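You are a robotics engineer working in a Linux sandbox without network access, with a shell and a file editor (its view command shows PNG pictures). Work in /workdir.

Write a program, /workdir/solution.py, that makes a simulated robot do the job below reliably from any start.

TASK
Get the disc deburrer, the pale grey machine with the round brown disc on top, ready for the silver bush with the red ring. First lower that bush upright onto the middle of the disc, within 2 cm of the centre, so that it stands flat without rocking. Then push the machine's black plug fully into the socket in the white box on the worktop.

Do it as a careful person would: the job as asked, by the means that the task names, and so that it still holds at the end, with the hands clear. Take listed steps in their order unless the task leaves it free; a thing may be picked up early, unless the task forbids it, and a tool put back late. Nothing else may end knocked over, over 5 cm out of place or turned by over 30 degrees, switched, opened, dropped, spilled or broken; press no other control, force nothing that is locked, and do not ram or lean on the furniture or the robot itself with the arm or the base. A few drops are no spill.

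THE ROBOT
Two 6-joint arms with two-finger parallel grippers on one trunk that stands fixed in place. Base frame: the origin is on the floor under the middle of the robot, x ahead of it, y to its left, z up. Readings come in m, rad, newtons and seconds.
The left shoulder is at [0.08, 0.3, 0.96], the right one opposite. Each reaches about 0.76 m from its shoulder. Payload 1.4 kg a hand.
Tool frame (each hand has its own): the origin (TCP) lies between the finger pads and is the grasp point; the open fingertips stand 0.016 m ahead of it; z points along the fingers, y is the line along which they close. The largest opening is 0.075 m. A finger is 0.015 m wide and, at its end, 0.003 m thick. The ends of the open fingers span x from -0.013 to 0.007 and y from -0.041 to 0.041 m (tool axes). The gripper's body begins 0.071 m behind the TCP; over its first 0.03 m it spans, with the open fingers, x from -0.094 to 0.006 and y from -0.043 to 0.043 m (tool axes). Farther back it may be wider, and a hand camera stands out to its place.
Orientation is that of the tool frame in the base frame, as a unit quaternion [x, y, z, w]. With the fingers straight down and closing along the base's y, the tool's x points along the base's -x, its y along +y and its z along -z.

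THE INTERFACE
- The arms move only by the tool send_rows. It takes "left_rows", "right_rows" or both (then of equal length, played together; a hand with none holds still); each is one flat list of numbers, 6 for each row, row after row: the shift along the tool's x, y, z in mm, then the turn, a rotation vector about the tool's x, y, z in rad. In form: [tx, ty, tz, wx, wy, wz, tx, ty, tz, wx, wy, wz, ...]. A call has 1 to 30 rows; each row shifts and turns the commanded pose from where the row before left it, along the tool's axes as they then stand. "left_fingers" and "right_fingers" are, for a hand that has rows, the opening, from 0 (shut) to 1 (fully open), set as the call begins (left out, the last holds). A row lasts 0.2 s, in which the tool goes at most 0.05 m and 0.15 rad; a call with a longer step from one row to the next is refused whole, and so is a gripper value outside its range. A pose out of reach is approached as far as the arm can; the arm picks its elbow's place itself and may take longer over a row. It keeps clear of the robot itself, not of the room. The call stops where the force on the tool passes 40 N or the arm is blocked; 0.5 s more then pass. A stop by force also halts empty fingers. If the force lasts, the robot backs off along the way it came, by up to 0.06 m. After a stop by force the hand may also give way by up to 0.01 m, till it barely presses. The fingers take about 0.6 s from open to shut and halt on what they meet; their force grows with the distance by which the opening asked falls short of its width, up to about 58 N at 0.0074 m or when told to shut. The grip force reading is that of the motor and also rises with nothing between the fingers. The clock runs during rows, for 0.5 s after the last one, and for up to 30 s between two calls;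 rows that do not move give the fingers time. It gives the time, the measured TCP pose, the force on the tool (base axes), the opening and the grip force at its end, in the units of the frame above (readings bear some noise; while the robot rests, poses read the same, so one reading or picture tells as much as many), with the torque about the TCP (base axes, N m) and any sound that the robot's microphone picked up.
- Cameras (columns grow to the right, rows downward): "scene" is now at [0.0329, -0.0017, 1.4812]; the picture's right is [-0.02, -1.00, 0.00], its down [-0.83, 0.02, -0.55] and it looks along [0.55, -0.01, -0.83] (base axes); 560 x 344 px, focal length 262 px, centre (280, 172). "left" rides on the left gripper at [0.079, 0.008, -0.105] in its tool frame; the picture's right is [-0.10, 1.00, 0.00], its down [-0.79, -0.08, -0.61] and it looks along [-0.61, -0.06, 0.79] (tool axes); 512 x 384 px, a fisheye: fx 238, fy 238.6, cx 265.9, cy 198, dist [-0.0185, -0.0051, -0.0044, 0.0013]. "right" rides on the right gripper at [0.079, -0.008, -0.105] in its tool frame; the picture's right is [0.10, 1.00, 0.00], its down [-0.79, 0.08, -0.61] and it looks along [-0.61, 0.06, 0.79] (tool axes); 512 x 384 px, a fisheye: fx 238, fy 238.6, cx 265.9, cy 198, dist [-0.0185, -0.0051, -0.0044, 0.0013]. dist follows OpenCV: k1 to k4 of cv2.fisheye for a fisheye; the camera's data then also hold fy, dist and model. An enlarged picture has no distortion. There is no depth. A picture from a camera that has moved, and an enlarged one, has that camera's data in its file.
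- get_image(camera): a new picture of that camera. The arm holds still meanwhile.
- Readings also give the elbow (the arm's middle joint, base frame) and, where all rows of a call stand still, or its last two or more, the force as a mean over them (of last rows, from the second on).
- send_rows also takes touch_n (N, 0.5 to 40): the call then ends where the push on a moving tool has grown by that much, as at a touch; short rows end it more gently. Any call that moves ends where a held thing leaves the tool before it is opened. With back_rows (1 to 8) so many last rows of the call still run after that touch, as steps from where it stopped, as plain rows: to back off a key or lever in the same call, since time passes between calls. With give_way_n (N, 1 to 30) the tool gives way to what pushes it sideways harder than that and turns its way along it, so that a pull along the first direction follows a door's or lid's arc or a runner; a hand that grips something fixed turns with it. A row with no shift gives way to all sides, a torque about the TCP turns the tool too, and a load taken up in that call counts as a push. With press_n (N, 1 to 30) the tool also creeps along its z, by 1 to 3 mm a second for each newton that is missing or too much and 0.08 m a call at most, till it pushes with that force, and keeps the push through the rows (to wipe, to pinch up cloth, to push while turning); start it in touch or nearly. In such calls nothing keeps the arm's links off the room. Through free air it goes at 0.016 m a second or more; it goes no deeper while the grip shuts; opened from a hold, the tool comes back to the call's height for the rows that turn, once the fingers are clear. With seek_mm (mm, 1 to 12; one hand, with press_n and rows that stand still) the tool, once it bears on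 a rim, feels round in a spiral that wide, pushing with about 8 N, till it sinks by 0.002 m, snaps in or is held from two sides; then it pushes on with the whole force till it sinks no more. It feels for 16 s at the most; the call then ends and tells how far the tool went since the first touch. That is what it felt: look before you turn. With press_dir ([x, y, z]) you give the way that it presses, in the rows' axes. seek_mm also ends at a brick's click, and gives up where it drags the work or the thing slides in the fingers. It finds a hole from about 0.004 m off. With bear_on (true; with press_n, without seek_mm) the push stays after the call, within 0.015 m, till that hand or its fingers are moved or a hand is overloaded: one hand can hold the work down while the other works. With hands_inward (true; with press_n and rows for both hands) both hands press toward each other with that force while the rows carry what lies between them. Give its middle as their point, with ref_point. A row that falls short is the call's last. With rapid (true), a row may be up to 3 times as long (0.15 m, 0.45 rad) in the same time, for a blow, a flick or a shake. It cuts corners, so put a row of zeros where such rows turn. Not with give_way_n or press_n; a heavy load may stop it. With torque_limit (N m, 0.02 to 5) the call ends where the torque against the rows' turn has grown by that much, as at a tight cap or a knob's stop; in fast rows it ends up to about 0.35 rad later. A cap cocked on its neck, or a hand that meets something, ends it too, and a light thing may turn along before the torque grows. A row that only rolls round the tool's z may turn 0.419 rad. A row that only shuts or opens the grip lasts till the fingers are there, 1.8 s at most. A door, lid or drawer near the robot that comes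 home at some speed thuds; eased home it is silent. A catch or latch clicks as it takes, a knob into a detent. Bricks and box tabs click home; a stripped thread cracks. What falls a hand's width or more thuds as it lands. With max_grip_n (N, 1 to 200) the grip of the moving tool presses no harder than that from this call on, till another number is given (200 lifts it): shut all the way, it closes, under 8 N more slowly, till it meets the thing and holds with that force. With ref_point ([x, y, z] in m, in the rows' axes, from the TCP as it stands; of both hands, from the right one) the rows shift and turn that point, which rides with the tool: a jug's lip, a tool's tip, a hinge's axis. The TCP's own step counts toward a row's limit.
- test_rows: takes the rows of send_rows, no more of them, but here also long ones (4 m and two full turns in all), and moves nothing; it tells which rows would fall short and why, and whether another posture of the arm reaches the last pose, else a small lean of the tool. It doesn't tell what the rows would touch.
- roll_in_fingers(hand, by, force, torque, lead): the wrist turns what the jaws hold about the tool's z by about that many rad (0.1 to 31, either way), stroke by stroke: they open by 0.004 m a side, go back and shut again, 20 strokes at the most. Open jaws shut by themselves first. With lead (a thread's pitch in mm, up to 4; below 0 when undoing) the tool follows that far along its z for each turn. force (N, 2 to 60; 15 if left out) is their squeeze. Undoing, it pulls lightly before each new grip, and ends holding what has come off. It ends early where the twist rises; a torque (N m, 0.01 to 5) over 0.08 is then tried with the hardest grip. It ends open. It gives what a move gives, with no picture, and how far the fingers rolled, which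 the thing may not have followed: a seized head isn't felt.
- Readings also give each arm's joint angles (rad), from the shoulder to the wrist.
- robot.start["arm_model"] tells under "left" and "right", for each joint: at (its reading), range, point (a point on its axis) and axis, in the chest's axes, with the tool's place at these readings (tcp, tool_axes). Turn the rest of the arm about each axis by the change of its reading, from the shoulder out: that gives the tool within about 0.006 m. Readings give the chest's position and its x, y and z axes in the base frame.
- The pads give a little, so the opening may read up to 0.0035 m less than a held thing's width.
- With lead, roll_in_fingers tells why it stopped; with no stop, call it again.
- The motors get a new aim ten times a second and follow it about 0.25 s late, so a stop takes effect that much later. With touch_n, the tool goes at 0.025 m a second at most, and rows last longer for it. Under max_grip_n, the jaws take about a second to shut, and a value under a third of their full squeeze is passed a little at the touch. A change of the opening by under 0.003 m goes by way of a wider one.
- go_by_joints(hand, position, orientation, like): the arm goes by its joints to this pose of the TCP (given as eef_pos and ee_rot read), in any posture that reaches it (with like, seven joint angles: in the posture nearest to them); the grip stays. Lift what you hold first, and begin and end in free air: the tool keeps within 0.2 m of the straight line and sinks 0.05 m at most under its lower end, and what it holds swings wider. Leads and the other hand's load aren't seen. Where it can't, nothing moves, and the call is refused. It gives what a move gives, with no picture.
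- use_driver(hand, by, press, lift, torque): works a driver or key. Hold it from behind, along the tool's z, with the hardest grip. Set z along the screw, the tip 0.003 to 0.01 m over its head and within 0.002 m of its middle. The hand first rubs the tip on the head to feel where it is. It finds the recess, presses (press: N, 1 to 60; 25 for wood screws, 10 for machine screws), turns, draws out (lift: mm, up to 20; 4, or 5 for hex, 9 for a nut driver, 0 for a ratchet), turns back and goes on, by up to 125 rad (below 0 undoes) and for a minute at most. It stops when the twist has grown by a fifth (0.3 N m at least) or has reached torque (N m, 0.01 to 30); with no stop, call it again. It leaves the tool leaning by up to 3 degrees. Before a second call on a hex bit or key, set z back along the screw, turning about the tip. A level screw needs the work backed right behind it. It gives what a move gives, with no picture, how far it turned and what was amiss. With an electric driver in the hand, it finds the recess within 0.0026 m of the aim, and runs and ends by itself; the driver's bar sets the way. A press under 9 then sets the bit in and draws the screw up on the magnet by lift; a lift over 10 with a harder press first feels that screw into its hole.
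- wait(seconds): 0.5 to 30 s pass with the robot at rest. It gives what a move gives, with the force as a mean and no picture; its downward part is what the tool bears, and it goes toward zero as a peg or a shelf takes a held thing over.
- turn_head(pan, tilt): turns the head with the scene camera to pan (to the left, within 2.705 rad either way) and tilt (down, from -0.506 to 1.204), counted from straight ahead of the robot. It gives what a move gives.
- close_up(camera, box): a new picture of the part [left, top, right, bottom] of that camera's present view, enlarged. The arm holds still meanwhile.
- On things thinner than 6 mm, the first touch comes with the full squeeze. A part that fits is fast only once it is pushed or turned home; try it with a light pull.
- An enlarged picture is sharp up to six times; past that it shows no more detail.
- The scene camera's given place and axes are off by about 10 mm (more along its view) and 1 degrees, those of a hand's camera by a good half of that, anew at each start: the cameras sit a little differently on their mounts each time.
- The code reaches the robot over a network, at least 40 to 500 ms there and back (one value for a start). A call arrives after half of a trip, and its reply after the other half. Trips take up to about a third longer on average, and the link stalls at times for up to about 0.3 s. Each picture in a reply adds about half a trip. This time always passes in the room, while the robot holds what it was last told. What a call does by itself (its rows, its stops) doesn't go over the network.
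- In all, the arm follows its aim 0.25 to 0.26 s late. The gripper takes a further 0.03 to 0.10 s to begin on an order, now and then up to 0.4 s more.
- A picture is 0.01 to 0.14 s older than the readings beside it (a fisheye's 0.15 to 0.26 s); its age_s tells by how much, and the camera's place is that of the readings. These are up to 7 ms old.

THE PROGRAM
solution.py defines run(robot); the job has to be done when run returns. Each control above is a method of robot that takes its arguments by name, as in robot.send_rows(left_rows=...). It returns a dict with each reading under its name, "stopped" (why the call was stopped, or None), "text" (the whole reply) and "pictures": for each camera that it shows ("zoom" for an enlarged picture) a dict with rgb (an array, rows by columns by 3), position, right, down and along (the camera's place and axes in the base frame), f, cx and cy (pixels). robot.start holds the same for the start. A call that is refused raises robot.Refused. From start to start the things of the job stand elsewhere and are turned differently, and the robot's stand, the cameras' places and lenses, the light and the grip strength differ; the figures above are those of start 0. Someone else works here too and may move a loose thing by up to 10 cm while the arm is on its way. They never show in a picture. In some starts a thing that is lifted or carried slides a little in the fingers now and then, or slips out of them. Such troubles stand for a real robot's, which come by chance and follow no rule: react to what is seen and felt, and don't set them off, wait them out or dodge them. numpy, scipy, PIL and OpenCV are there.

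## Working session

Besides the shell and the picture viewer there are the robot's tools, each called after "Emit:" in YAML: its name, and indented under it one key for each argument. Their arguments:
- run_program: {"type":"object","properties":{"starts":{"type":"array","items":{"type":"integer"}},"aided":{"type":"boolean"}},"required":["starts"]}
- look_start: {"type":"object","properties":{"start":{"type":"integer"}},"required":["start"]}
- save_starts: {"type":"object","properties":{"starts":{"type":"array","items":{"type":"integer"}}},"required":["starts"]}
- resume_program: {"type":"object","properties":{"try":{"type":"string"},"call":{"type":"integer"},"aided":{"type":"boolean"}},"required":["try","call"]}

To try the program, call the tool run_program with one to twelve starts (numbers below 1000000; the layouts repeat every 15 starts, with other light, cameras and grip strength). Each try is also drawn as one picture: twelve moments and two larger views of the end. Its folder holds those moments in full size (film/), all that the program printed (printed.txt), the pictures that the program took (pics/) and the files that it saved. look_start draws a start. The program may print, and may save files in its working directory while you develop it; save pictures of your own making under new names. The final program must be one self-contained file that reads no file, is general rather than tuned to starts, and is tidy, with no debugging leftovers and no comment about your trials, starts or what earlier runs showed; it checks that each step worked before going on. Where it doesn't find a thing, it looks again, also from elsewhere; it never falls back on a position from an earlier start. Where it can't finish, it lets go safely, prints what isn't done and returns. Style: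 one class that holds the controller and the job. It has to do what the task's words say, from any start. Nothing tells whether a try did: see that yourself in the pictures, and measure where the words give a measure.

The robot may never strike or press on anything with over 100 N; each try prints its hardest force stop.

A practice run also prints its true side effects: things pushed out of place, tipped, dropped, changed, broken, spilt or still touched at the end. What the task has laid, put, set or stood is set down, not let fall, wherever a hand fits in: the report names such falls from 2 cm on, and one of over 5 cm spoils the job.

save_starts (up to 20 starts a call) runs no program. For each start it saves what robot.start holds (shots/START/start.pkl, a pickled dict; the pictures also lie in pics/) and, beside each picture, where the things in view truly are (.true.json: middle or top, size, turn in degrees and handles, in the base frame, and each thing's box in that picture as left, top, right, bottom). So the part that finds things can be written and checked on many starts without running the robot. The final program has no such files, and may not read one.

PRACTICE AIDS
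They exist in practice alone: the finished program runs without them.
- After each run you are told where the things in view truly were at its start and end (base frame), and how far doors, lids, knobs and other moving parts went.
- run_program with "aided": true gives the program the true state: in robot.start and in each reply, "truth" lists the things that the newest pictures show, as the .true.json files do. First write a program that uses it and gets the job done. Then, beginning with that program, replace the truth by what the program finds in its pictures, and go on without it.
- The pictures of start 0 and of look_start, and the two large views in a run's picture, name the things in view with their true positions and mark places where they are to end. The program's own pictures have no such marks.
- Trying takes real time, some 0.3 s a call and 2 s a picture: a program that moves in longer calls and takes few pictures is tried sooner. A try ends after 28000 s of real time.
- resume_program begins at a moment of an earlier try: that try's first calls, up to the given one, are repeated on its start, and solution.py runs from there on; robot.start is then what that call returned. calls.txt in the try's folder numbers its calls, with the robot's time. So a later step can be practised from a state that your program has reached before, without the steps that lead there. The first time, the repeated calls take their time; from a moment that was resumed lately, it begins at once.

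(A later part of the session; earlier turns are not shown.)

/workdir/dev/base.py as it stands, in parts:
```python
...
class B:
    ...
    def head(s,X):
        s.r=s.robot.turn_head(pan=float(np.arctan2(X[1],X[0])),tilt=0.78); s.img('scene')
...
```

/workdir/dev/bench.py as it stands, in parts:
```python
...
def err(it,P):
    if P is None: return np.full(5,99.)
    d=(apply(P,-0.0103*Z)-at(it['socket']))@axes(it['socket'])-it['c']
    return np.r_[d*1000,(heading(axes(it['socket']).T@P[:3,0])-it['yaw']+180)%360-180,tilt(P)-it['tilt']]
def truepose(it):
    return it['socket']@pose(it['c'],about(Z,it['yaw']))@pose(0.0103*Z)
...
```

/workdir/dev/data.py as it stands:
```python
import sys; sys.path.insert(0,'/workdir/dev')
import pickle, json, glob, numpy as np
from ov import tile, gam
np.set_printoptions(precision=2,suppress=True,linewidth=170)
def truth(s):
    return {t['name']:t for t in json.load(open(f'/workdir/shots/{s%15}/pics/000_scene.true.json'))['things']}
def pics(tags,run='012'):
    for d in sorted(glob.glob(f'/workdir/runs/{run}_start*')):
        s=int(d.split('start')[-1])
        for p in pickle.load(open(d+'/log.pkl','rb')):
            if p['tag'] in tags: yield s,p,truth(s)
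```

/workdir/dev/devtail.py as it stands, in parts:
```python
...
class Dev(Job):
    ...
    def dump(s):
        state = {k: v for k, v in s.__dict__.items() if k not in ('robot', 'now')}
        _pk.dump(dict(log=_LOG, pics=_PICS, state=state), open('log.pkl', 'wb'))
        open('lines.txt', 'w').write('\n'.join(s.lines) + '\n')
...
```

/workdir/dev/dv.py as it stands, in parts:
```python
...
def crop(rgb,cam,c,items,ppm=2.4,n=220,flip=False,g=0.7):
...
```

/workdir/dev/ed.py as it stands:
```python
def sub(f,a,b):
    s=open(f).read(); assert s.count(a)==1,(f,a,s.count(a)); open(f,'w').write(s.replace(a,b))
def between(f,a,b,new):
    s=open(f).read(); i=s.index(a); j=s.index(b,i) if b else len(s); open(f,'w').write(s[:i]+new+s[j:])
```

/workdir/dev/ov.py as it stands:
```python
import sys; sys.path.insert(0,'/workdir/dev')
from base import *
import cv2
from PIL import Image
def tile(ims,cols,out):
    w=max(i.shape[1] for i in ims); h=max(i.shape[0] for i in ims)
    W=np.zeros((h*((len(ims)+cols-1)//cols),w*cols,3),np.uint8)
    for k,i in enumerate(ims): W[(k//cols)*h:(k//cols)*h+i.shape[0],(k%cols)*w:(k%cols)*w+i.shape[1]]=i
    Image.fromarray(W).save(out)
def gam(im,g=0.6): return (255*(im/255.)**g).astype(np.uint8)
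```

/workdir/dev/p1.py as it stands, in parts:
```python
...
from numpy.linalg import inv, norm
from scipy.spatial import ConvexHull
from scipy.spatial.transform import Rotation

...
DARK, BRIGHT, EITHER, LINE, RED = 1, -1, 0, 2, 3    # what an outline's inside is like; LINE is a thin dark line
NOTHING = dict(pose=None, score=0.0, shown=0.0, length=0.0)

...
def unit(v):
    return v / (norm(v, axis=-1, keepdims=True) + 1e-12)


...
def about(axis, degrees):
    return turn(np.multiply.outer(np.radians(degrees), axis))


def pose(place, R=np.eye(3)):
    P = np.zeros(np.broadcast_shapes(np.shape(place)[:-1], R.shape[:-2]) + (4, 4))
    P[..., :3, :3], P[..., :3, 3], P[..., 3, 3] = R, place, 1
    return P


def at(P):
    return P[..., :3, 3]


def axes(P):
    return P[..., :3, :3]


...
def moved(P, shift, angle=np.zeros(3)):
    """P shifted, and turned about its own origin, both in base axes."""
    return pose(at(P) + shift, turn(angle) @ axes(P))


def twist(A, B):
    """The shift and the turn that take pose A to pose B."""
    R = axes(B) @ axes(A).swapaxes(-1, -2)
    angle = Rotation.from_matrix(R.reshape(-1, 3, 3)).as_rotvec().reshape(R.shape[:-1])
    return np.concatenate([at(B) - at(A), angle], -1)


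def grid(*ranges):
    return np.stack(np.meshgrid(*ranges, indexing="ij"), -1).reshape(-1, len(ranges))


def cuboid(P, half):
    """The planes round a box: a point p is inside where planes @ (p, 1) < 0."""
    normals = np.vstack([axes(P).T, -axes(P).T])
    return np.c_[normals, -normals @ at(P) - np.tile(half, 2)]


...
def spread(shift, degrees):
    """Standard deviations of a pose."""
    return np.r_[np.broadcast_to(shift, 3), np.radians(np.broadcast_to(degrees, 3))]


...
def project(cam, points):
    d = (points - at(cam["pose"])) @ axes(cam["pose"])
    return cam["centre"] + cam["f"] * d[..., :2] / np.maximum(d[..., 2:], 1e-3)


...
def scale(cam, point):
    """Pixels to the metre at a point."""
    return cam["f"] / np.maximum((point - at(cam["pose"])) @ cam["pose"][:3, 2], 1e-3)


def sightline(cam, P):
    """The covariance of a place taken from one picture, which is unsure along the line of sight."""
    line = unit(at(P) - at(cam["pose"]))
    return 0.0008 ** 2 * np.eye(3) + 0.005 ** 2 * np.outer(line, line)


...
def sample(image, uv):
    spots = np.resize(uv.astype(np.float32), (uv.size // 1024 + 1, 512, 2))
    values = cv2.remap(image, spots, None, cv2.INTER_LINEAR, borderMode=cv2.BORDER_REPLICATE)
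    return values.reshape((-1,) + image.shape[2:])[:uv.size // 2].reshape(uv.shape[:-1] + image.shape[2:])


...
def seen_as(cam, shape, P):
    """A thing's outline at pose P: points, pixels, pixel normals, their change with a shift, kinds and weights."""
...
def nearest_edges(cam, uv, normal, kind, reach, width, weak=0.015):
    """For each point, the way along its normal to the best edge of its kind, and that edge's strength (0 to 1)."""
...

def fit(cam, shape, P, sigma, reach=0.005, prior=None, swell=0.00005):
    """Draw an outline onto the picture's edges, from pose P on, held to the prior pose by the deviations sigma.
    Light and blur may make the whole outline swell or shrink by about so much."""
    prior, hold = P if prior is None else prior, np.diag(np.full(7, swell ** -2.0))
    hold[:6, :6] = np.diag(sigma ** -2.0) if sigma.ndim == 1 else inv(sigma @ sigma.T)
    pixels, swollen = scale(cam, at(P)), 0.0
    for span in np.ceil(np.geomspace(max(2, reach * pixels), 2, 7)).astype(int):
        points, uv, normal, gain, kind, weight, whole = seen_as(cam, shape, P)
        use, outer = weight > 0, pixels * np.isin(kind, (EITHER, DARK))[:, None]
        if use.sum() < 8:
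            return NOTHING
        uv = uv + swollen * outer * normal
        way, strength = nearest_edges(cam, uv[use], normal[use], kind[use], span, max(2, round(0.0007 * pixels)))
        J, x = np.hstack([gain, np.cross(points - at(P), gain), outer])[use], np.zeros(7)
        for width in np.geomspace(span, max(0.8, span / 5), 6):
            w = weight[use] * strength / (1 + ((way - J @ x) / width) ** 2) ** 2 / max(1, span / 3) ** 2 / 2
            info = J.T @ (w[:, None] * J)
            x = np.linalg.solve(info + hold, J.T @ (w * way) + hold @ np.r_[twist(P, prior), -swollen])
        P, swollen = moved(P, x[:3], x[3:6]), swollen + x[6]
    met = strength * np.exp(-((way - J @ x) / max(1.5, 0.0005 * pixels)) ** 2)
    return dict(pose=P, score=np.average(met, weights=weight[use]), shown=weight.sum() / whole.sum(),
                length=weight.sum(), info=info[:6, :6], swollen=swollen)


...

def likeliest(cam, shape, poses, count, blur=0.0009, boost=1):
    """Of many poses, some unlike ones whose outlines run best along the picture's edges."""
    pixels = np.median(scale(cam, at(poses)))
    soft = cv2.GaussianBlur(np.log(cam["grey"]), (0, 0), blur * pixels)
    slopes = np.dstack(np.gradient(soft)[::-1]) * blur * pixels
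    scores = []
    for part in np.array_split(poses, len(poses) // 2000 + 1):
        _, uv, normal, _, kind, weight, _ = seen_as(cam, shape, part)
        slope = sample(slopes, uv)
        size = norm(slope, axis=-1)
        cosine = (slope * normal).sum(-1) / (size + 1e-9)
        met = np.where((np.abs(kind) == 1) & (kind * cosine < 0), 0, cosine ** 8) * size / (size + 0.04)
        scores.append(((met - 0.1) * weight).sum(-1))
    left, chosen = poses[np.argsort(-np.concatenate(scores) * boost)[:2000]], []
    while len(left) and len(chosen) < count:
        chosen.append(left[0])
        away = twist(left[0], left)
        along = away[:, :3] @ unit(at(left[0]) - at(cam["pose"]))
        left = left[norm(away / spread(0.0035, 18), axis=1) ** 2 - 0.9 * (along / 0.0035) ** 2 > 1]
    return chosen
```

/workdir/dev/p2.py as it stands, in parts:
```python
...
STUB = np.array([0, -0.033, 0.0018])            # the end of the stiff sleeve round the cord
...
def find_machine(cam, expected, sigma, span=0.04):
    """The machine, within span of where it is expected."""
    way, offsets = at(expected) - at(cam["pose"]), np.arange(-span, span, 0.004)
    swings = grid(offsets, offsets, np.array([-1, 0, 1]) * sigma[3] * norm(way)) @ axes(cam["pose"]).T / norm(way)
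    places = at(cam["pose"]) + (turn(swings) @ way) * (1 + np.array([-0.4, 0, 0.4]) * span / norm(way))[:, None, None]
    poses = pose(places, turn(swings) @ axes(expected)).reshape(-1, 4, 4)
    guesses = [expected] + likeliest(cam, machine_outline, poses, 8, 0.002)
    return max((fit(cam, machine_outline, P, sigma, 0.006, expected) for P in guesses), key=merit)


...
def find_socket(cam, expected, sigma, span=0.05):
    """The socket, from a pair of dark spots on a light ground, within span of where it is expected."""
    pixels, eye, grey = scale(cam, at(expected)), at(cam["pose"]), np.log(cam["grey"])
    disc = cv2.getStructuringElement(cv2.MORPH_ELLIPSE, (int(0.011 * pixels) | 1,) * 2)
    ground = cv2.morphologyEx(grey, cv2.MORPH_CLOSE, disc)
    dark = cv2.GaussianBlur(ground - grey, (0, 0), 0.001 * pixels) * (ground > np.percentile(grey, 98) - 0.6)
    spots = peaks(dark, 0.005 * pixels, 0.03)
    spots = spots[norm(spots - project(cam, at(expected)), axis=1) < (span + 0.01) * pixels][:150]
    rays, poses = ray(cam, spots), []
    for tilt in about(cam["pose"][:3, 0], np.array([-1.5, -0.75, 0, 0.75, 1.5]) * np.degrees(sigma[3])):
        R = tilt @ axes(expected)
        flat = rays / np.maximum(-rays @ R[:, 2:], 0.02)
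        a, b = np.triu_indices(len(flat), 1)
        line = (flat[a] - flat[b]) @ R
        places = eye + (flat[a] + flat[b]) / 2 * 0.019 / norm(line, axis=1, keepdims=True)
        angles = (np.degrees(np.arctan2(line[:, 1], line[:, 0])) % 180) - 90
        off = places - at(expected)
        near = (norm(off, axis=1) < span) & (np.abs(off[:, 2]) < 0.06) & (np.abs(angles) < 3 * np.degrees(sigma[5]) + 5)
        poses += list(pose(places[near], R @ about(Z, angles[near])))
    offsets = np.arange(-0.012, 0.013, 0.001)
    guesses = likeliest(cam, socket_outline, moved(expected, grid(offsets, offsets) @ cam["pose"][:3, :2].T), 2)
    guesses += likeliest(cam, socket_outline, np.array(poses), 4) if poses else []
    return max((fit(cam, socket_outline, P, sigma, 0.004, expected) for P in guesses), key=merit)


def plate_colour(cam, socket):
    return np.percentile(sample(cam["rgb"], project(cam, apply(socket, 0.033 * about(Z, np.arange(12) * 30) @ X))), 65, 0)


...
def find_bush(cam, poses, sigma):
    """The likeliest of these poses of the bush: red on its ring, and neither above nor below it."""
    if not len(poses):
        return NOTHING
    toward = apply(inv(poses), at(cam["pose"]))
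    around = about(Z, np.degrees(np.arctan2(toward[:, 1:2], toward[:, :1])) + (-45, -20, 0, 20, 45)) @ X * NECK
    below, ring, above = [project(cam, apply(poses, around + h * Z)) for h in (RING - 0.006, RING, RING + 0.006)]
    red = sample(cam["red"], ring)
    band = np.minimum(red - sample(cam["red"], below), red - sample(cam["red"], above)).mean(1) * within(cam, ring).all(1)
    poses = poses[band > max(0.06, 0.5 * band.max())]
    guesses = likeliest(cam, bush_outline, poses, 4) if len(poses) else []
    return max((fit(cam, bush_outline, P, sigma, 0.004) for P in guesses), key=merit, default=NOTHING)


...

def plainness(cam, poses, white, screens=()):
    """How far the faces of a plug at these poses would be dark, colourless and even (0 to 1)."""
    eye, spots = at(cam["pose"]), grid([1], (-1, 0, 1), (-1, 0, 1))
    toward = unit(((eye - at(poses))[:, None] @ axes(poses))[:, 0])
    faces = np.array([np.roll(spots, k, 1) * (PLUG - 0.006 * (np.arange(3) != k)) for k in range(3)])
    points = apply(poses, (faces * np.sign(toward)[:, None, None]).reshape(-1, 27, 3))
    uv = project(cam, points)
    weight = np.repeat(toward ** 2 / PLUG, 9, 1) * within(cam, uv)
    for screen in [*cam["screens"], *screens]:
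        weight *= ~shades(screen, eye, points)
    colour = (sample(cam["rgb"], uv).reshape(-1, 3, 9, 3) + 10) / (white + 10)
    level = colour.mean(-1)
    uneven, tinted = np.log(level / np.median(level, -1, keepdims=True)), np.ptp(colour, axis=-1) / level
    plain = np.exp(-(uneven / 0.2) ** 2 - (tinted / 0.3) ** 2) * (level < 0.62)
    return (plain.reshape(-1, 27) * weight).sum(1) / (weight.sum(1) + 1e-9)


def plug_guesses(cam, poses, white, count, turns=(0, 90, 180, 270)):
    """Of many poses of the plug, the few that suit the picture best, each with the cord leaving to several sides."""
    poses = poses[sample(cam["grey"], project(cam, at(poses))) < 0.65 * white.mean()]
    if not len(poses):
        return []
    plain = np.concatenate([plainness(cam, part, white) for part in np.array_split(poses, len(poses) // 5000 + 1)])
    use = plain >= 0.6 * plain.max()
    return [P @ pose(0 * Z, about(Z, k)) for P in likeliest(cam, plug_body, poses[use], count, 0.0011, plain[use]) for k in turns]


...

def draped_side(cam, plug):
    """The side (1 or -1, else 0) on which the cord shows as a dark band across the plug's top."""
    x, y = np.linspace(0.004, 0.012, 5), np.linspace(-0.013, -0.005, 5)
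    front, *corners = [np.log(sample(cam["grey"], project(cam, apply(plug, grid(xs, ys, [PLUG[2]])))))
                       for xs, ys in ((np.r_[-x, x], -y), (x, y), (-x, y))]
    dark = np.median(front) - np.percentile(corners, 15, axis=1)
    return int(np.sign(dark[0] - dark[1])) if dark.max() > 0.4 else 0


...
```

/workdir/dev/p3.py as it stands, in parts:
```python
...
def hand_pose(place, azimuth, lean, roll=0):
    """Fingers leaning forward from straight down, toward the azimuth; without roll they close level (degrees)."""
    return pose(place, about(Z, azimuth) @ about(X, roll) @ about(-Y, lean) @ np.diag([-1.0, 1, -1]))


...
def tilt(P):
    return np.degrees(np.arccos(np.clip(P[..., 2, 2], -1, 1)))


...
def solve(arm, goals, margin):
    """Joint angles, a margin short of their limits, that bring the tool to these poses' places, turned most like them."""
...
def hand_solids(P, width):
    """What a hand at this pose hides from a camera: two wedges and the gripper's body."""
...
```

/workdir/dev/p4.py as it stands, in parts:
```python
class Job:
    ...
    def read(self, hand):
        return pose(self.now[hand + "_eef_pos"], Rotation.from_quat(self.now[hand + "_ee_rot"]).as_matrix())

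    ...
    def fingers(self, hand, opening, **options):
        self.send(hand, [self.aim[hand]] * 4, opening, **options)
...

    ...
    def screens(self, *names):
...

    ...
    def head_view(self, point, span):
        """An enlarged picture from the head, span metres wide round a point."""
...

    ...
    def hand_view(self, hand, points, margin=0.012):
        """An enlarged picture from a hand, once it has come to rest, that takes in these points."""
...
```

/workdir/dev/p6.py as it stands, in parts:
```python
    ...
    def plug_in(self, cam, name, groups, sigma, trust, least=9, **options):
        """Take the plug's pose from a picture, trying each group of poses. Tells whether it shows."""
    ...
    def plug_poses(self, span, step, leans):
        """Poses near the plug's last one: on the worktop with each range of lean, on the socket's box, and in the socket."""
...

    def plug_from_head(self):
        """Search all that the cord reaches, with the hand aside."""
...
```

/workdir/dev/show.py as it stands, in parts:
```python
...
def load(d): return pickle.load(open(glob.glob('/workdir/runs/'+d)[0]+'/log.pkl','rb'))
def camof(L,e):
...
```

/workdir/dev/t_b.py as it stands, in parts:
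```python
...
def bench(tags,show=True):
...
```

```bash
cd /workdir/dev
mkdir -p old/v69; cp p?.py devtail.py old/v69; cat dv.py; cat bench.py; cat t_b.py; ls -la *.pkl; du -sh ../runs
```

```text
import os
import pickle, sys, time
exec(open('/workdir/dev/p1.py').read()); exec(open('/workdir/dev/p2.py').read()); exec(open('/workdir/dev/p3.py').read())
from ov import tile, gam
from data import truth, pics
np.set_printoptions(precision=2,suppress=True,linewidth=170)
def crop(rgb,cam,c,items,ppm=2.4,n=220,flip=False,g=0.7):
    u=project(cam,c); k=ppm*1000/scale(cam,c)
    M=np.array([[k,0,0],[0,k,0]],float)*(-1 if flip else 1); M[:,2]=n/2-M[:,:2]@u
    im=gam(cv2.warpAffine(rgb,M,(n,n),flags=cv2.INTER_CUBIC),g)
    for shape,P,col in items:
        _,uv,_,_,_,w,_=seen_as(cam,shape,P)
        for q in uv[w>0]@M[:,:2].T+M[:,2]:
            cv2.circle(im,tuple(int(round(x*16)) for x in q),10,col,-1,cv2.LINE_AA,4)
    return im
def yaw(P): return np.degrees(np.arctan2(P[1,0],P[0,0]))
def tune(keys,items,shape,sigma,rounds=3,step=0.0008,reach=0.0015,steps={},**kw):
    """items: [cam,P]"""
    def ev(keep=False):
        tot=0
        for it in items:
            f=fit(it[0],shape,it[1],sigma,reach,prior=it[2] if len(it)>2 else None,**kw); tot+=f['score']
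            if keep: it[1]=f['pose']
        return tot/len(items)
    best=ev(True)
    for r in range(rounds):
        for k in keys:
            for d in(1,-1):
                d*=steps.get(k,step)/2**r; mv=False
                while True:
                    G[k]+=d; s=ev()
                    if s>best+3e-4: best=ev(True); mv=True
                    else: G[k]-=d; break
                if mv: break
        print('%.3f'%best,{k:round(G[k]*1000,2) for k in keys},flush=True)
exec(open('/workdir/dev/show.py').read().rsplit("if __name__",1)[0])
def collect(runs):
    out=[]
    for d in sorted(sum([glob.glob('/workdir/runs/%s_start*'%r) for r in runs],[])):
        try: L=load(d.split('/')[-1])
        except Exception as e: continue
        st=L['state']
        if 'T0' not in st or 'socket' not in st['T0']: continue
        S=st['socket']; ref=st['T0']['socket']['centre']
        for e in L['log']:
            if e['fn']!='find_plug' or len(e['args'])<5: continue
            T={t['name']:t for t in e['truth'] or []}.get('disc deburrer plug')
            if not T: continue
            c=np.array(T['centre'])-[ref[0],ref[1],.909]
            mv=[m for m in st['moves'] if m[7]<=e['t']+1e-6 and m[0]=='right']
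            out.append(dict(run=d.split('/')[-1],tag=e['tag'],pic=e['pic'],rgb=L['pics'][e['pic']],cam=e['cam'],args=e['args'],out=e['out'],c=c,yaw=T['yaw'],tilt=T.get('tilt',0),socket=S,boxes=st['boxes'],table=st['table'],machine=st['machine'],hand=mv[-1][3] if mv else None,width=mv[-1][6] if mv else None))
    return out
def cam_of(it):
    return camof(dict(pics=[it['rgb']]),dict(cam=it['cam'],pic=0))
def err(it,P):
    if P is None: return np.full(5,99.)
    d=(apply(P,-0.0103*Z)-at(it['socket']))@axes(it['socket'])-it['c']
    return np.r_[d*1000,(heading(axes(it['socket']).T@P[:3,0])-it['yaw']+180)%360-180,tilt(P)-it['tilt']]
def truepose(it):
    return it['socket']@pose(it['c'],about(Z,it['yaw']))@pose(0.0103*Z)
if __name__=='__main__':
    D=collect(sys.argv[1:]); pickle.dump(D,open('bench.pkl','wb'))
    import collections
    print(len(D),collections.Counter(it['tag'] for it in D))
    for i,it in enumerate(D):
        e=err(it,it['out']['pose'])
        if (norm(e[:3])>8 or abs(e[3])>12) and it['tag']!='left': print(i,it['run'],it['tag'],it['pic'],np.round(e),'tilt',it['tilt'],'%.2f w%.0f'%(it['out']['score'],it['out'].get('worth',0)))
exec(open('/workdir/dev/bench.py').read().rsplit("if __name__",1)[0])
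exec(open('/workdir/dev/p4.py').read()+open('/workdir/dev/p5.py').read()+open('/workdir/dev/p6.py').read())
def _mm(t): return t
D=pickle.load(open('bench.pkl','rb'))
class J(Job):
    tag=''
    def __init__(s,it):
        s.it=it; s.socket,s.boxes,s.table,s.machine=it['socket'],it['boxes'],it['table'],it['machine']; s.boxes=dict(s.boxes,table=(s.socket @ pose([0.32, 0.15, -0.089]), (0.4, 0.6, 0.05))); s.plug=it['args'][3]
        s.white=dict(right=it['args'][1],scene=it['args'][1])
    def say(s,*a,**k): pass
    def true(s): return ''
    def where(s,h): return s.it['hand']
    def width(s,h): return s.it['width']
    def socket_bearings(s,*a): pass
    def hand_view(s,*a): c=cam_of(s.it); c['screens']=[]; return c
def one(i):
    it=D[i]; j=J(it); t=it['tag']; sigma=spread((0.005,0.005,0.001),8); t0=time.time()
    if t=='head':
        centre=at(j.socket)+[0.07,0,0]
        for leans in ([(0, 0)], [(0, 45), (50, 100)]):
            j.plug=pose(centre); ok=j.plug_in(j.hand_view(),'scene',j.plug_poses(0.11,0.004,leans),sigma,0)
            if ok: break
    elif t=='head2':
        j.plug=pose(at(truepose(it))+[0.002,0,0]); ok=j.plug_in(j.hand_view(),'scene',j.plug_poses(0.03,0.003,[(0, 0), (10, 45), (50, 100)]),sigma,0)
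    elif t in('hover','low'): ok=j.plug_at_hand(0.024 if t=='hover' else 0.008)
    else:
        j.plug_held=inv(it['hand'])@j.plug; ok=j.plug_in_fingers(*dict(lifted=(0.009,30,3),over=(0.006,20,5)).get(t,(0.003,10,5)))
    f=max(ALL,key=lambda f:f['worth'])
    return i,ok,err(it,f['pose']),f['score'],f['worth'],f.get('swollen',0),time.time()-t0,f['pose']
def bench(tags,show=True):
    from multiprocessing import Pool
    ks=[i for i,it in enumerate(D) if it['tag'] in tags and (it['tag'][:4]=='head' or norm(err(it,it['args'][3])[:3])<15) and not (it['run']=='046_start0' and it['pic']>8) and i not in (34,117,118,15,21,124,111,174)]
    with Pool(2) as p: R=p.map(one,ks,1)
    if not show:
        E=np.array([x[2] for x in R]); print(sys.argv[2:],'ok %d/%d'%(sum(x[1] for x in R),len(R)),'mean',np.round(np.minimum(np.abs(E),10).mean(0),2),'score %.3f'%np.mean([x[3] for x in R]),'min worth',np.round(np.sort([x[4] for x in R])[:6])); return
    for tag in tags:
        r=[x for x in R if D[x[0]]['tag']==tag]
        if not r: continue
        E=np.array([x[2] for x in r]); O=np.array([err(D[x[0]],D[x[0]]['out']['pose']) for x in r])
        print('%-7s n%d ok%d'%(tag,len(r),sum(x[1] for x in r)),'p80',np.round(np.percentile(np.abs(E),80,0),1),'old',np.round(np.percentile(np.abs(O),80,0),1),'swell %.2f t %.1f'%(1000*np.median([x[5] for x in r]),np.mean([x[6] for x in r])))
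        for x in r:
            if show and (not x[1] or norm(x[2][:3])>7 or abs(x[2][3])>10): print('   ',x[0],D[x[0]]['run'],x[1],np.round(x[2]),'tilt',D[x[0]]['tilt'],'%.2f w%.0f'%x[3:5])
    pickle.dump(R,open('bench_out.pkl','wb'))
if __name__=='__main__':
    for a in sys.argv[2:]: k,v=a.split('='); G[k]=eval(v)
    bench(sys.argv[1].split(','),len(sys.argv)<3)
-rw-r--r-- 1 agent agent 184922002 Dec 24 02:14 bench.pkl
-rw-r--r-- 1 agent agent      2198 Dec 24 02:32 bench_out.pkl
-rw-r--r-- 1 agent agent 136341750 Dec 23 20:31 plugs.pkl
3.8G	../runs
```

```bash
cd /workdir/runs/069_start0; ls pics | sed -n '60,75p'; cat pics/228*.json | head -c 700; echo; sed -n '226,229p' calls.txt | cut -c1-160; df -h /workdir | tail -1
```

```text
121_zoom.png
122_zoom.json
122_zoom.png
128_zoom.json
128_zoom.png
129_zoom.json
129_zoom.png
136_zoom.json
136_zoom.png
137_zoom.json
137_zoom.png
147_zoom.json
147_zoom.png
153_zoom.json
153_zoom.png
155_zoom.json

226 429.1 s close_up
227 429.9 s close_up
228 430.5 s close_up
229 432.4 s send_rows
/dev/vda        252G  5.6G   76G   7% /cat: 'pics/228*.json': No such file or directory
```

```bash
cd /workdir/runs/069_start0; ls pics | grep png | tr '\n' ' ' | cut -c1-900; echo; ls pics | wc -l; cat pics/153_zoom.json | head -c 600; grep -c close_up calls.txt; grep close_up calls.txt | awk '{printf "%s ",$1}' | cut -c1-400
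```

```text
000_left.png 000_right.png 000_scene.png 002_scene.png 003_zoom.png 004_zoom.png 005_zoom.png 010_zoom.png 014_zoom.png 015_zoom.png 022_zoom.png 027_zoom.png 036_zoom.png 042_zoom.png 044_zoom.png 065_zoom.png 066_zoom.png 074_zoom.png 078_zoom.png 080_zoom.png 081_zoom.png 087_zoom.png 088_zoom.png 096_zoom.png 097_zoom.png 109_zoom.png 115_zoom.png 116_zoom.png 120_zoom.png 121_zoom.png 122_zoom.png 128_zoom.png 129_zoom.png 136_zoom.png 137_zoom.png 147_zoom.png 153_zoom.png 155_zoom.png 158_zoom.png 159_zoom.png 160_zoom.png 166_zoom.png 167_zoom.png 174_zoom.png 175_zoom.png 184_zoom.png 189_zoom.png 190_zoom.png 194_zoom.png 195_zoom.png 196_zoom.png 201_zoom.png 202_zoom.png 208_zoom.png 209_zoom.png 219_zoom.png 225_zoom.png 226_zoom.png 229_zoom.png 230_zoom.png 231_zoom.png 237_zoom.png 238_zoom.png 244_zoom.png 245_zoom.png 253_zoom.png 257_zoom.png 266_zoom.png 267_zoom.png 

284
{"position": [0.4284, -0.1737, 1.0244], "right": [-0.2483, 0.9676, -0.0477], "down": [0.2965, 0.1228, 0.9471], "along": [0.9222, 0.221, -0.3174], "f": 495.0, "cx": 232.1, "cy": 553.5, "age_s": 0.227}138
3 4 5 9 12 13 18 22 29 34 35 51 52 58 61 62 63 68 69 75 76 86 91 92 95 96 97 102 103 109 110 119 124 125 128 129 130 135 136 142 143 151 156 157 160 161 162 166 167 173 174 183 188 189 192 193 194 199 200 206 207 214 218 226 227 228 232 233 234 246 247 248 256 257 258 268 269 270 275 276 277 289 290 291 295 296 297 304 305 306 314 315 316 323 324 325 330 331 332 340 341 342 349 350 351 360 361 362
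```

```bash
cd /workdir/dev; cat > /tmp/e1.py <<'E'
exec(open('/workdir/dev/ed.py').read())
sub('p1.py', "from scipy.spatial import ConvexHull\n", "from scipy.linalg import block_diag\nfrom scipy.spatial import ConvexHull\n")
between('p1.py', "def fit(cam", "def likeliest", '''def fit(cams, shape, P, sigma, reach=0.005, prior=None, swell=0.00005, slack=0.001):
    """Draw an outline onto the edges in some pictures, from pose P on, held to the prior pose by the deviations sigma.
    In each picture, light and blur may swell the outline by about so much; slack scales how unsure the camera's place is."""
    holds = [block_diag(inv(sightline(cam, P)) / slack ** 2, swell ** -2) for cam in cams]
    hold = block_diag(np.diag(sigma ** -2.0) if sigma.ndim == 1 else inv(sigma @ sigma.T), *holds)
    prior, own = P if prior is None else prior, np.zeros((len(cams), 4))
    for stage in np.linspace(0, 1, 7):
        rows, whole = [], 0
        for k, cam in enumerate(cams):
            pixels = scale(cam, at(P))
            span = int(np.ceil(max(1, reach * pixels / 2) ** (1 - stage) * 2))
            points, uv, normal, gain, kind, weight, unhidden = seen_as(cam, shape, moved(P, own[k, :3]))
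            outer, use, whole = pixels * np.isin(kind, (EITHER, DARK))[:, None], weight > 0, whole + unhidden.sum()
            if use.sum() >= 8:
                J = np.hstack([gain, np.cross(points - at(P), gain), np.kron(np.eye(len(cams))[k], np.hstack([gain, outer]))])
                uv = uv + own[k, 3] * outer * normal
                way, strength = nearest_edges(cam, uv[use], normal[use], kind[use], span, max(2, round(0.0007 * pixels)))
                rows.append(np.c_[way, strength, weight[use], np.tile([k, span, pixels], (len(way), 1)), J[use]])
        if not rows:
            return NOTHING
        (way, strength, weight, view, span, pixels), J = np.vstack(rows)[:, :6].T, np.vstack(rows)[:, 6:]
        x = np.zeros(len(hold))
        for width in np.geomspace(span, np.maximum(0.8, span / 5), 6):
            w = weight * strength / (1 + ((way - J @ x) / width) ** 2) ** 2 / np.maximum(1, span / 3) ** 2 / 2
            info = J.T @ (w[:, None] * J)
            x = np.linalg.solve(info + hold, J.T @ (w * way) + hold @ np.r_[twist(P, prior), -own.ravel()])
        P, own = moved(P, x[:3], x[3:6]), own + x[6:].reshape(-1, 4)
    met = strength * np.exp(-((way - J @ x) / np.maximum(1.5, 0.0005 * pixels)) ** 2)
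    return dict(pose=P, score=np.average(met, weights=weight), shown=weight.sum() / whole, info=info[:6, :6],
                merits=np.bincount(view.astype(int), (met - 0.35) * weight, len(cams)), unsure=inv(info + hold)[:3, :3],
                strain=own.ravel() @ hold[6:, 6:] @ own.ravel())


def merit(found):
    return np.sum(found["merits"])


''')
sub('p1.py', "NOTHING = dict(pose=None, score=0.0, shown=0.0, length=0.0)", "NOTHING = dict(pose=None, score=0.0, shown=0.0, merits=0.0)")
for a in ("fit(cam, machine_outline","fit(cam, socket_outline","fit(cam, bush_outline"):
    sub('p2.py', a, a.replace("fit(cam","fit([cam]"))
E
python3 /tmp/e1.py
cat > bench2.py <<'E'
# pairs of hand and head pictures with the truth -> bench2.pkl
exec(open('/workdir/dev/bench.py').read().rsplit("if __name__",1)[0])
import json
from PIL import Image
def collect2(runs):
    out=[]
    for d in sorted(sum([glob.glob('/workdir/runs/%s_start*'%r) for r in runs],[])):
        try: L=load(d.split('/')[-1])
        except Exception as e: continue
        st=L['state']
        if 'T0' not in st or 'socket' not in st['T0']: continue
        files=sorted(glob.glob(d+'/pics/*_zoom.png')); metas=[json.load(open(f[:-3]+'json')) for f in files]
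        key=[(round(m['f'],1),round(m['cx'],1),round(m['cy'],1)) for m in metas]
        def raw(i):
            m=metas[i]; R=Rotation.from_matrix(np.array([m[k] for k in('right','down','along')]).T).as_matrix()
            return dict(rgb=np.array(Image.open(files[i]).convert('RGB')),cam=dict(pose=pose(np.array(m['position']),R),f=m['f'],centre=np.array([m['cx'],m['cy']]),screens=[]))
        S=st['socket']; ref=st['T0']['socket']['centre']; head=None; aside=None; white={}
        for e in L['log']:
            if e['fn']=='find_socket' and e['tag']=='aside' and e['out']['pose'] is not None and len(e['args'])==3 and e['cam']['pose'][2,3]<1.3:
                c=dict(e['cam']); c['pose']=S@inv(e['out']['pose'])@c['pose']; aside=dict(rgb=L['pics'][e['pic']],cam=c,white=plate_colour(camof(L,e),e['out']['pose']))
            if e['fn']!='find_plug' or len(e['args'])<5: continue
            T={t['name']:t for t in e['truth'] or []}.get('disc deburrer plug')
            if not T: continue
            c=np.array(T['centre'])-[ref[0],ref[1],.909]
            mv=[m for m in st['moves'] if m[7]<=e['t']+1e-6 and m[0]=='right']
            me=dict(rgb=L['pics'][e['pic']],cam=e['cam'],white=e['args'][1]); other=None
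            if e['tag'][:4]=='head': white=e['args'][1]
            if e['tag']=='head2': head=me; other=aside
            elif e['tag']=='head': other=aside
            elif e['tag'] in('hover','low'): other=head
            elif e['tag'] in('over','aim','pushed'):
                k=[i for i in range(len(files)-1) if np.allclose(key[i],(e['cam']['f'],*e['cam']['centre']),atol=0.11) and metas[i+1]['position'][2]>1.3]
                k=[i for i in k if np.abs(raw(i)['rgb'].astype(int)-me['rgb']).mean()<0.5]
                if k: other=dict(raw(k[0]+1),white=white)
            if out and out[-1]['run']==d.split('/')[-1] and out[-1]['pic']==e['pic']: continue
            out.append(dict(run=d.split('/')[-1],tag=e['tag'],pic=e['pic'],me=me,other=other,args=e['args'][1:],out=e['out'],c=c,yaw=T['yaw'],tilt=T.get('tilt',0),socket=S,boxes=st['boxes'],table=st['table'],machine=st['machine'],hand=mv[-1][3] if mv else None,width=mv[-1][6] if mv else None))
    return out
if __name__=='__main__':
    D=collect2(sys.argv[1:]); pickle.dump(D,open('bench2.pkl','wb'))
    import collections
    print(len(D),collections.Counter((it['tag'],it['other'] is not None) for it in D))
E
rm -f bench.pkl plugs.pkl; OMP_NUM_THREADS=1 python3 bench2.py 047 048 049 058 069; ls -la bench2.pkl
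```

```text
454 Counter({('left', False): 75, ('head', True): 65, ('hover', True): 64, ('head2', True): 61, ('aim', True): 48, ('low', True): 41, ('pushed', True): 27, ('lifted', False): 25, ('pushed', False): 25, ('over', False): 14, ('over', True): 9})
-rw-r--r-- 1 agent agent 431534721 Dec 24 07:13 bench2.pkl
```

```bash
cd /workdir/dev; cat > /tmp/e1.py <<'E'
exec(open('/workdir/dev/ed.py').read())
sub('p2.py', "def plainness(cam, poses, white, screens=()):", "def plainness(cam, poses, screens=()):")
sub('p2.py', "+ 10) / (white + 10)", '+ 10) / (cam["white"] + 10)')
between('p2.py', "def plug_guesses(", "def draped_side", '''def plug_guesses(cam, poses, count, turns=(0, 90, 180, 270)):
    """Of many poses of the plug, the few that suit the picture best, each with the cord leaving to several sides."""
    poses = poses[sample(cam["grey"], project(cam, at(poses))) < 0.65 * cam["white"].mean()]
    if not len(poses):
        return []
    plain = np.concatenate([plainness(cam, part) for part in np.array_split(poses, len(poses) // 5000 + 1)])
    use = plain >= 0.6 * plain.max()
    return [P @ pose(0 * Z, about(Z, k)) for P in likeliest(cam, plug_body, poses[use], count, 0.0011, plain[use]) for k in turns]


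def find_plug(cams, guesses, sigma, expected, trust):
    """The fits from these guesses, the best first. Nearness to the expected pose counts by trust, and so does little lean from it."""
    fits = []
    for P in guesses + [expected]:
        near = trust and norm(twist(expected, P) / spread(0.016, 40)) < 1
        found = dict(fit(cams, plug_outline, P, sigma, 0.003, expected if near else P, 0.0004, 1), worth=-np.inf)
        if found["score"]:
            P = found["pose"]
            plain = np.concatenate([plainness(cam, P[None], [cuboid(P @ pose(STUB + 0.005 * Y), (0.007, 0.009, 0.007))]) for cam in cams])
            found["worth"] = (found["merits"] @ plain ** 0.5 - 0.5 * found["strain"] - 0.12 * min(30, tilt(inv(expected) @ P))
                              + trust * np.exp(-norm(twist(expected, P) / spread(0.012, 25)) ** 2))
        fits.append(found)
    return sorted(fits, key=lambda found: -found["worth"])


def deepened(cams, fits, span):
    """The best poses from the first picture, each slid along its line of sight to where it suits the second."""
    slides = np.arange(-span, span, 0.002)[:, None]
    lines = [moved(found["pose"], slides * unit(at(found["pose"]) - at(cams[0]["pose"]))) for found in fits[:6] if found["score"]]
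    return sum((plug_guesses(cams[1], line, 2, [0]) for line in lines), [])


''')
E
python3 /tmp/e1.py
cat > t_c.py <<'E'
exec(open('/workdir/dev/bench.py').read().rsplit("if __name__",1)[0])
exec(open('/workdir/dev/p4.py').read()+open('/workdir/dev/p5.py').read()+open('/workdir/dev/p6.py').read())
def _mm(t): return t
G={}
D=pickle.load(open('bench2.pkl','rb'))
def cam2(v):
    c=camof(dict(pics=[v['rgb']]),dict(cam=v['cam'],pic=0)); c['white']=v['white']; c['screens']=[]; return c
class J(Job):
    tag=''
    def __init__(s,it):
        s.it=it; s.socket,s.boxes,s.table,s.machine=it['socket'],it['boxes'],it['table'],it['machine']; s.boxes=dict(s.boxes,table=(s.socket @ pose([0.32, 0.15, -0.089]), (0.4, 0.6, 0.05))); s.plug=it['args'][2]
    def say(s,*a,**k): pass
    def true(s): return ''
    def tell(s,f,tag=None): s.found=f
    def where(s,h): return s.it['hand']
    def width(s,h): return s.it['width']
    def socket_bearings(s,*a): return True
    def go(s,*a,**k): return True
    def reachable(s,h,g,*a,**k): return g
    def plug_views(s,point,span,head=0.15):
        it=s.it; a,b=it['me'],it['other']
        if it['tag'][:4]=='head': a,b=b,a
        cams=[cam2(a)]+([cam2(b)] if b else [])
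        if it['tag'][:4]!='head': cams[0]['screens']+=hand_solids(it['hand'],it['width'])[:2]
        if it['tag'] in('over','aim','pushed') and b: cams[1]['screens']+=hand_solids(it['hand'],it['width'])
        for c in cams: c['screens']+=s.screens('socket','case')
        return cams
def one(i):
    it=D[i]; j=J(it); t=it['tag']; t0=time.time()
    if t=='head':
        try: j.locate_plug(); ok=True
        except RuntimeError: ok=False
    elif t in('hover','low'): ok=j.plug_at_hand(0.024 if t=='hover' else 0.008)
    else:
        j.plug_held=inv(it['hand'])@j.plug; ok=j.plug_in_fingers(*dict(lifted=(0.012,30,3),over=(0.006,20,5)).get(t,(0.003,10,5)))
    f=j.found
    return i,ok,err(it,f['pose']),f['score'],f['worth'],f.get('strain',0),time.time()-t0,f['pose'],f['merits'],f.get('unsure')
def bench(tags,show=True):
    from multiprocessing import Pool
    ks=[i for i,it in enumerate(D) if it['tag'] in tags and it['other'] is not None and (it['tag']=='head' or norm(err(it,it['args'][2])[:3])<15)]
    seen=set(); ks=[i for i in ks if D[i]['tag']!='head' or not ((D[i]['run'],*np.round(D[i]['c'],3)) in seen or seen.add((D[i]['run'],*np.round(D[i]['c'],3))))]
    with Pool(2) as p: R=p.map(one,ks,1)
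    for tag in tags:
        r=[x for x in R if D[x[0]]['tag']==tag]
        if not r: continue
        E=np.array([x[2] for x in r]); O=np.array([err(D[x[0]],D[x[0]]['out']['pose']) for x in r])
        print('%-7s n%d ok%d'%(tag,len(r),sum(x[1] for x in r)),'p80',np.round(np.percentile(np.abs(E),80,0),1),'old',np.round(np.percentile(np.abs(O),80,0),1),'med',np.round(np.median(E,0),1),'t %.1f'%np.mean([x[6] for x in r]),'worth',np.round(np.percentile([x[4] for x in r],[0,10,50])),'score',np.round(np.percentile([x[3] for x in r],[0,10,50]),2))
        for x in r:
            if show and (not x[1] or norm(x[2][:3])>5 or abs(x[2][3])>7 or abs(x[2][4])>7): print('   ',x[0],D[x[0]]['run'],x[1],np.round(x[2]),'tilt',D[x[0]]['tilt'],'%.2f w%.0f s%.1f'%x[3:6],np.round(x[8]))
    pickle.dump(R,open('bench_out.pkl','wb'))
if __name__=='__main__':
    for a in sys.argv[2:]: k,v=a.split('='); G[k]=eval(v)
    bench(sys.argv[1].split(','),len(sys.argv)<3)
E
cat > /tmp/e2.py <<'E'
exec(open('/workdir/dev/ed.py').read())
between('p6.py', "    def plug_in(self", "    def plug_poses", '''    def plug_views(self, point, span, wide=0.15):
        """Pictures of a point from the right hand and from the head."""
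        cams = [self.hand_view("right", point, span), self.head_view(point, wide)]
        cams[1]["screens"] += hand_solids(self.where("right"), self.width("right"))
        for cam, name in zip(cams, ("right", "scene")):
            cam["white"], cam["screens"] = self.white[name], cam["screens"] + self.screens("socket", "case")
        return cams

    def accept(self, fits, least):
        """Take the plug's pose from the best fit. Tells whether that is worth enough."""
        self.tell(fits[0])  # dev
        if fits[0]["score"] < 0.45 or fits[0]["worth"] < least:
            return False
        self.plug, self.unsure = fits[0]["pose"], fits[0]["unsure"]
        return True

''')
between('p6.py', "    def plug_from_head(self", "    def cord_heading", '''    def locate_plug(self):
        """Search all that the cord reaches, with the hand aside: from the head, and for the distance from the hand."""
        centre, sigma = at(self.socket) + [0.07, 0, 0], spread((0.005, 0.005, 0.002), 8)
        for place, azimuth in (([-0.03, -0.14, 0.11], 60), ([-0.1, -0.14, 0.13], 40)):
            self.go("right", self.reachable("right", hand_pose(at(self.socket) + place, azimuth, 45), margin=0.25))
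            self.tag = 'aside'  # dev
            if not self.socket_bearings(0.05):
                continue
            self.tag = 'head'  # dev
            cams, self.plug = self.plug_views(centre, 0.11, 0.3)[::-1], pose(centre)
            guesses = sum((plug_guesses(cams[0], poses, 6) for poses in self.plug_poses(0.11, 0.004, [(0, 0), (10, 45), (50, 100)])), [])
            fits = find_plug(cams[:1], guesses, sigma, self.plug, 0)
            if not self.accept(fits, 3):
                continue
            self.tag = 'head2'  # dev
            cams = self.plug_views(at(self.plug), 0.07, 0.2)[::-1]
            guesses = [found["pose"] for found in fits[:6] if found["score"]] + deepened(cams, fits, 0.06)
            if self.accept(find_plug(cams, guesses, spread(0.005, 8), self.plug, 0), 12):
                self.draped = draped_side(cams[0], self.plug)
                return
        raise RuntimeError("the plug is not to be seen")

    def plug_at_hand(self, span):
        """Look for the plug near its last place."""
        self.socket_bearings()
        cams, offsets = self.plug_views(at(self.plug), 0.035 + span), np.arange(-0.008, 0.009, 0.002)
        near = moved(self.plug, grid(offsets, offsets) @ cams[0]["pose"][:3, :2].T)
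        guesses = sum((plug_guesses(cams[0], poses, 6) for poses in [near] + self.plug_poses(span, 0.004, [(0, 45)])), [])
        return self.accept(find_plug(cams, guesses, spread(0.002, 6), self.plug, 6), 9)

    def plug_in_fingers(self, span, degrees, trust):
        """Find how the plug lies in the fingers. It is most apt to have swung between them."""
        here, held = self.where("right"), moved(self.plug_held, -self.plug_held[1, 3] * Y)
        swings, offsets = np.radians(np.arange(-degrees, degrees + 1, 10)), np.arange(-span, span + 0.001, 0.003)
        others = np.radians([-0.6, 0, 0.6]) * degrees
        poses = here @ moved(held, grid(offsets, [-0.002, 0, 0.002], offsets)[:, None], grid(others, swings, others)).reshape(-1, 4, 4)
        self.plug = here @ self.plug_held
        cams = self.plug_views(at(self.plug) - 0.005 * Z, 0.045)
        guesses = sum((plug_guesses(cam, poses, 6, [0]) for cam in cams), [])
        if not self.accept(find_plug(cams, guesses, spread(span / 4 + 0.002, G.get('r', 5)), self.plug, trust), 9):
            return False
        self.say('held', _mm(twist(self.plug_held, inv(here) @ self.plug)), self.width('right'))  # dev
        self.plug_held = inv(here) @ self.plug
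        return True

''')
E
python3 /tmp/e2.py; export OMP_NUM_THREADS=1; time python3 t_c.py over,aim,pushed
```

```text
over    n9 ok9 p80 [0.9 1.1 0.9 0.7 1.4] old [1.8 3.3 1.2 1.1 2.2] med [ 0.2 -0.2 -0.7 -0.5 -0.4] t 1.0 worth [29. 35. 53.] score [0.73 0.74 0.77]
aim     n48 ok48 p80 [1.8 3.3 1.3 1.4 1.4] old [1.8 6.5 1.2 7.9 2.1] med [-0.9 -0.2 -0.5  0.3 -0.3] t 0.7 worth [23. 27. 37.] score [0.47 0.58 0.76]
    34 047_start3 True [-0.  8. -2.  4. -1.] tilt 6 0.59 w34 s3.6 [27.  9.]
    36 047_start3 True [-1. 10. -3.  4. -1.] tilt 6 0.58 w36 s0.9 [30.  4.]
    38 047_start3 True [ 1. 10. -2.  2. -0.] tilt 6 0.53 w26 s4.5 [24.  3.]
    40 047_start3 True [ 0.  8. -1.  1. -1.] tilt 6 0.60 w32 s7.0 [27.  8.]
    313 069_start0 True [-2.  0.  1. 12. -6.] tilt 12 0.65 w38 s0.4 [29. 12.]
    317 069_start0 True [-2. -4.  1. 12.  4.] tilt 5 0.55 w24 s1.2 [24.  3.]
    437 069_start8 True [-3. -8.  2.  1.  1.] tilt 3 0.75 w27 s0.2 [27.  1.]
    439 069_start8 True [-2. -9.  1. -1.  1.] tilt 5 0.75 w29 s0.1 [26.  5.]
pushed  n27 ok27 p80 [1.8 2.5 1.  1.1 1.1] old [ 1.8  5.8  1.  11.2  2.3] med [-0.3 -0.2 -0.7  0.2 -0.1] t 0.7 worth [21. 25. 44.] score [0.59 0.7  0.75]
    320 069_start0 True [-3. -7. -0. 12. -1.] tilt 4 0.59 w25 s0.6 [25.  4.]
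    436 069_start8 True [-2. -7.  1. -0. -0.] tilt 3 0.82 w28 s0.1 [25.  3.]
    438 069_start8 True [-2. -8.  1. -0.  1.] tilt 3 0.80 w29 s0.1 [28.  2.]
real	0m32.914s
user	1m4.014s
sys	0m0.542s
```

```bash
cd /workdir/dev; cat > t_v.py <<'E'
exec(open('/workdir/dev/t_c.py').read().rsplit("if __name__",1)[0])
ims=[]
for i in map(int,sys.argv[1:]):
    r=one(i); it=D[i]; j=J(it); print(i,np.round(r[2]),np.round(r[8]))
    for cam,v in zip(j.plug_views(0,0),(it['other'],it['me']) if it['tag'][:4]=='head' else (it['me'],it['other'])):
        T=truepose(it); P=r[7]; T=pose(at(T),about(Z,-r[2][3])@axes(P)); T=moved(P,-axes(it['socket'])@r[2][:3]/1000,-np.radians(r[2][3])*Z)
        ims.append(crop(v['rgb'],cam,at(T)-0.005*Z,[(plug_outline,P,(255,0,255)),(plug_outline,T,(0,255,0))],3.6,320,v['rgb'].shape[0]!=344))
tile(ims,4,'/workdir/dev/t.png')
E
OMP_NUM_THREADS=1 python3 t_v.py 36 313 320 437
```

```text
36 [-1. 10. -3.  4. -1.] [30.  4.]
313 [-2.  0.  1. 12. -6.] [29. 12.]
320 [-3. -7. -0. 12. -1.] [25.  4.]
437 [-3. -8.  2.  1.  1.] [27.  1.]
```

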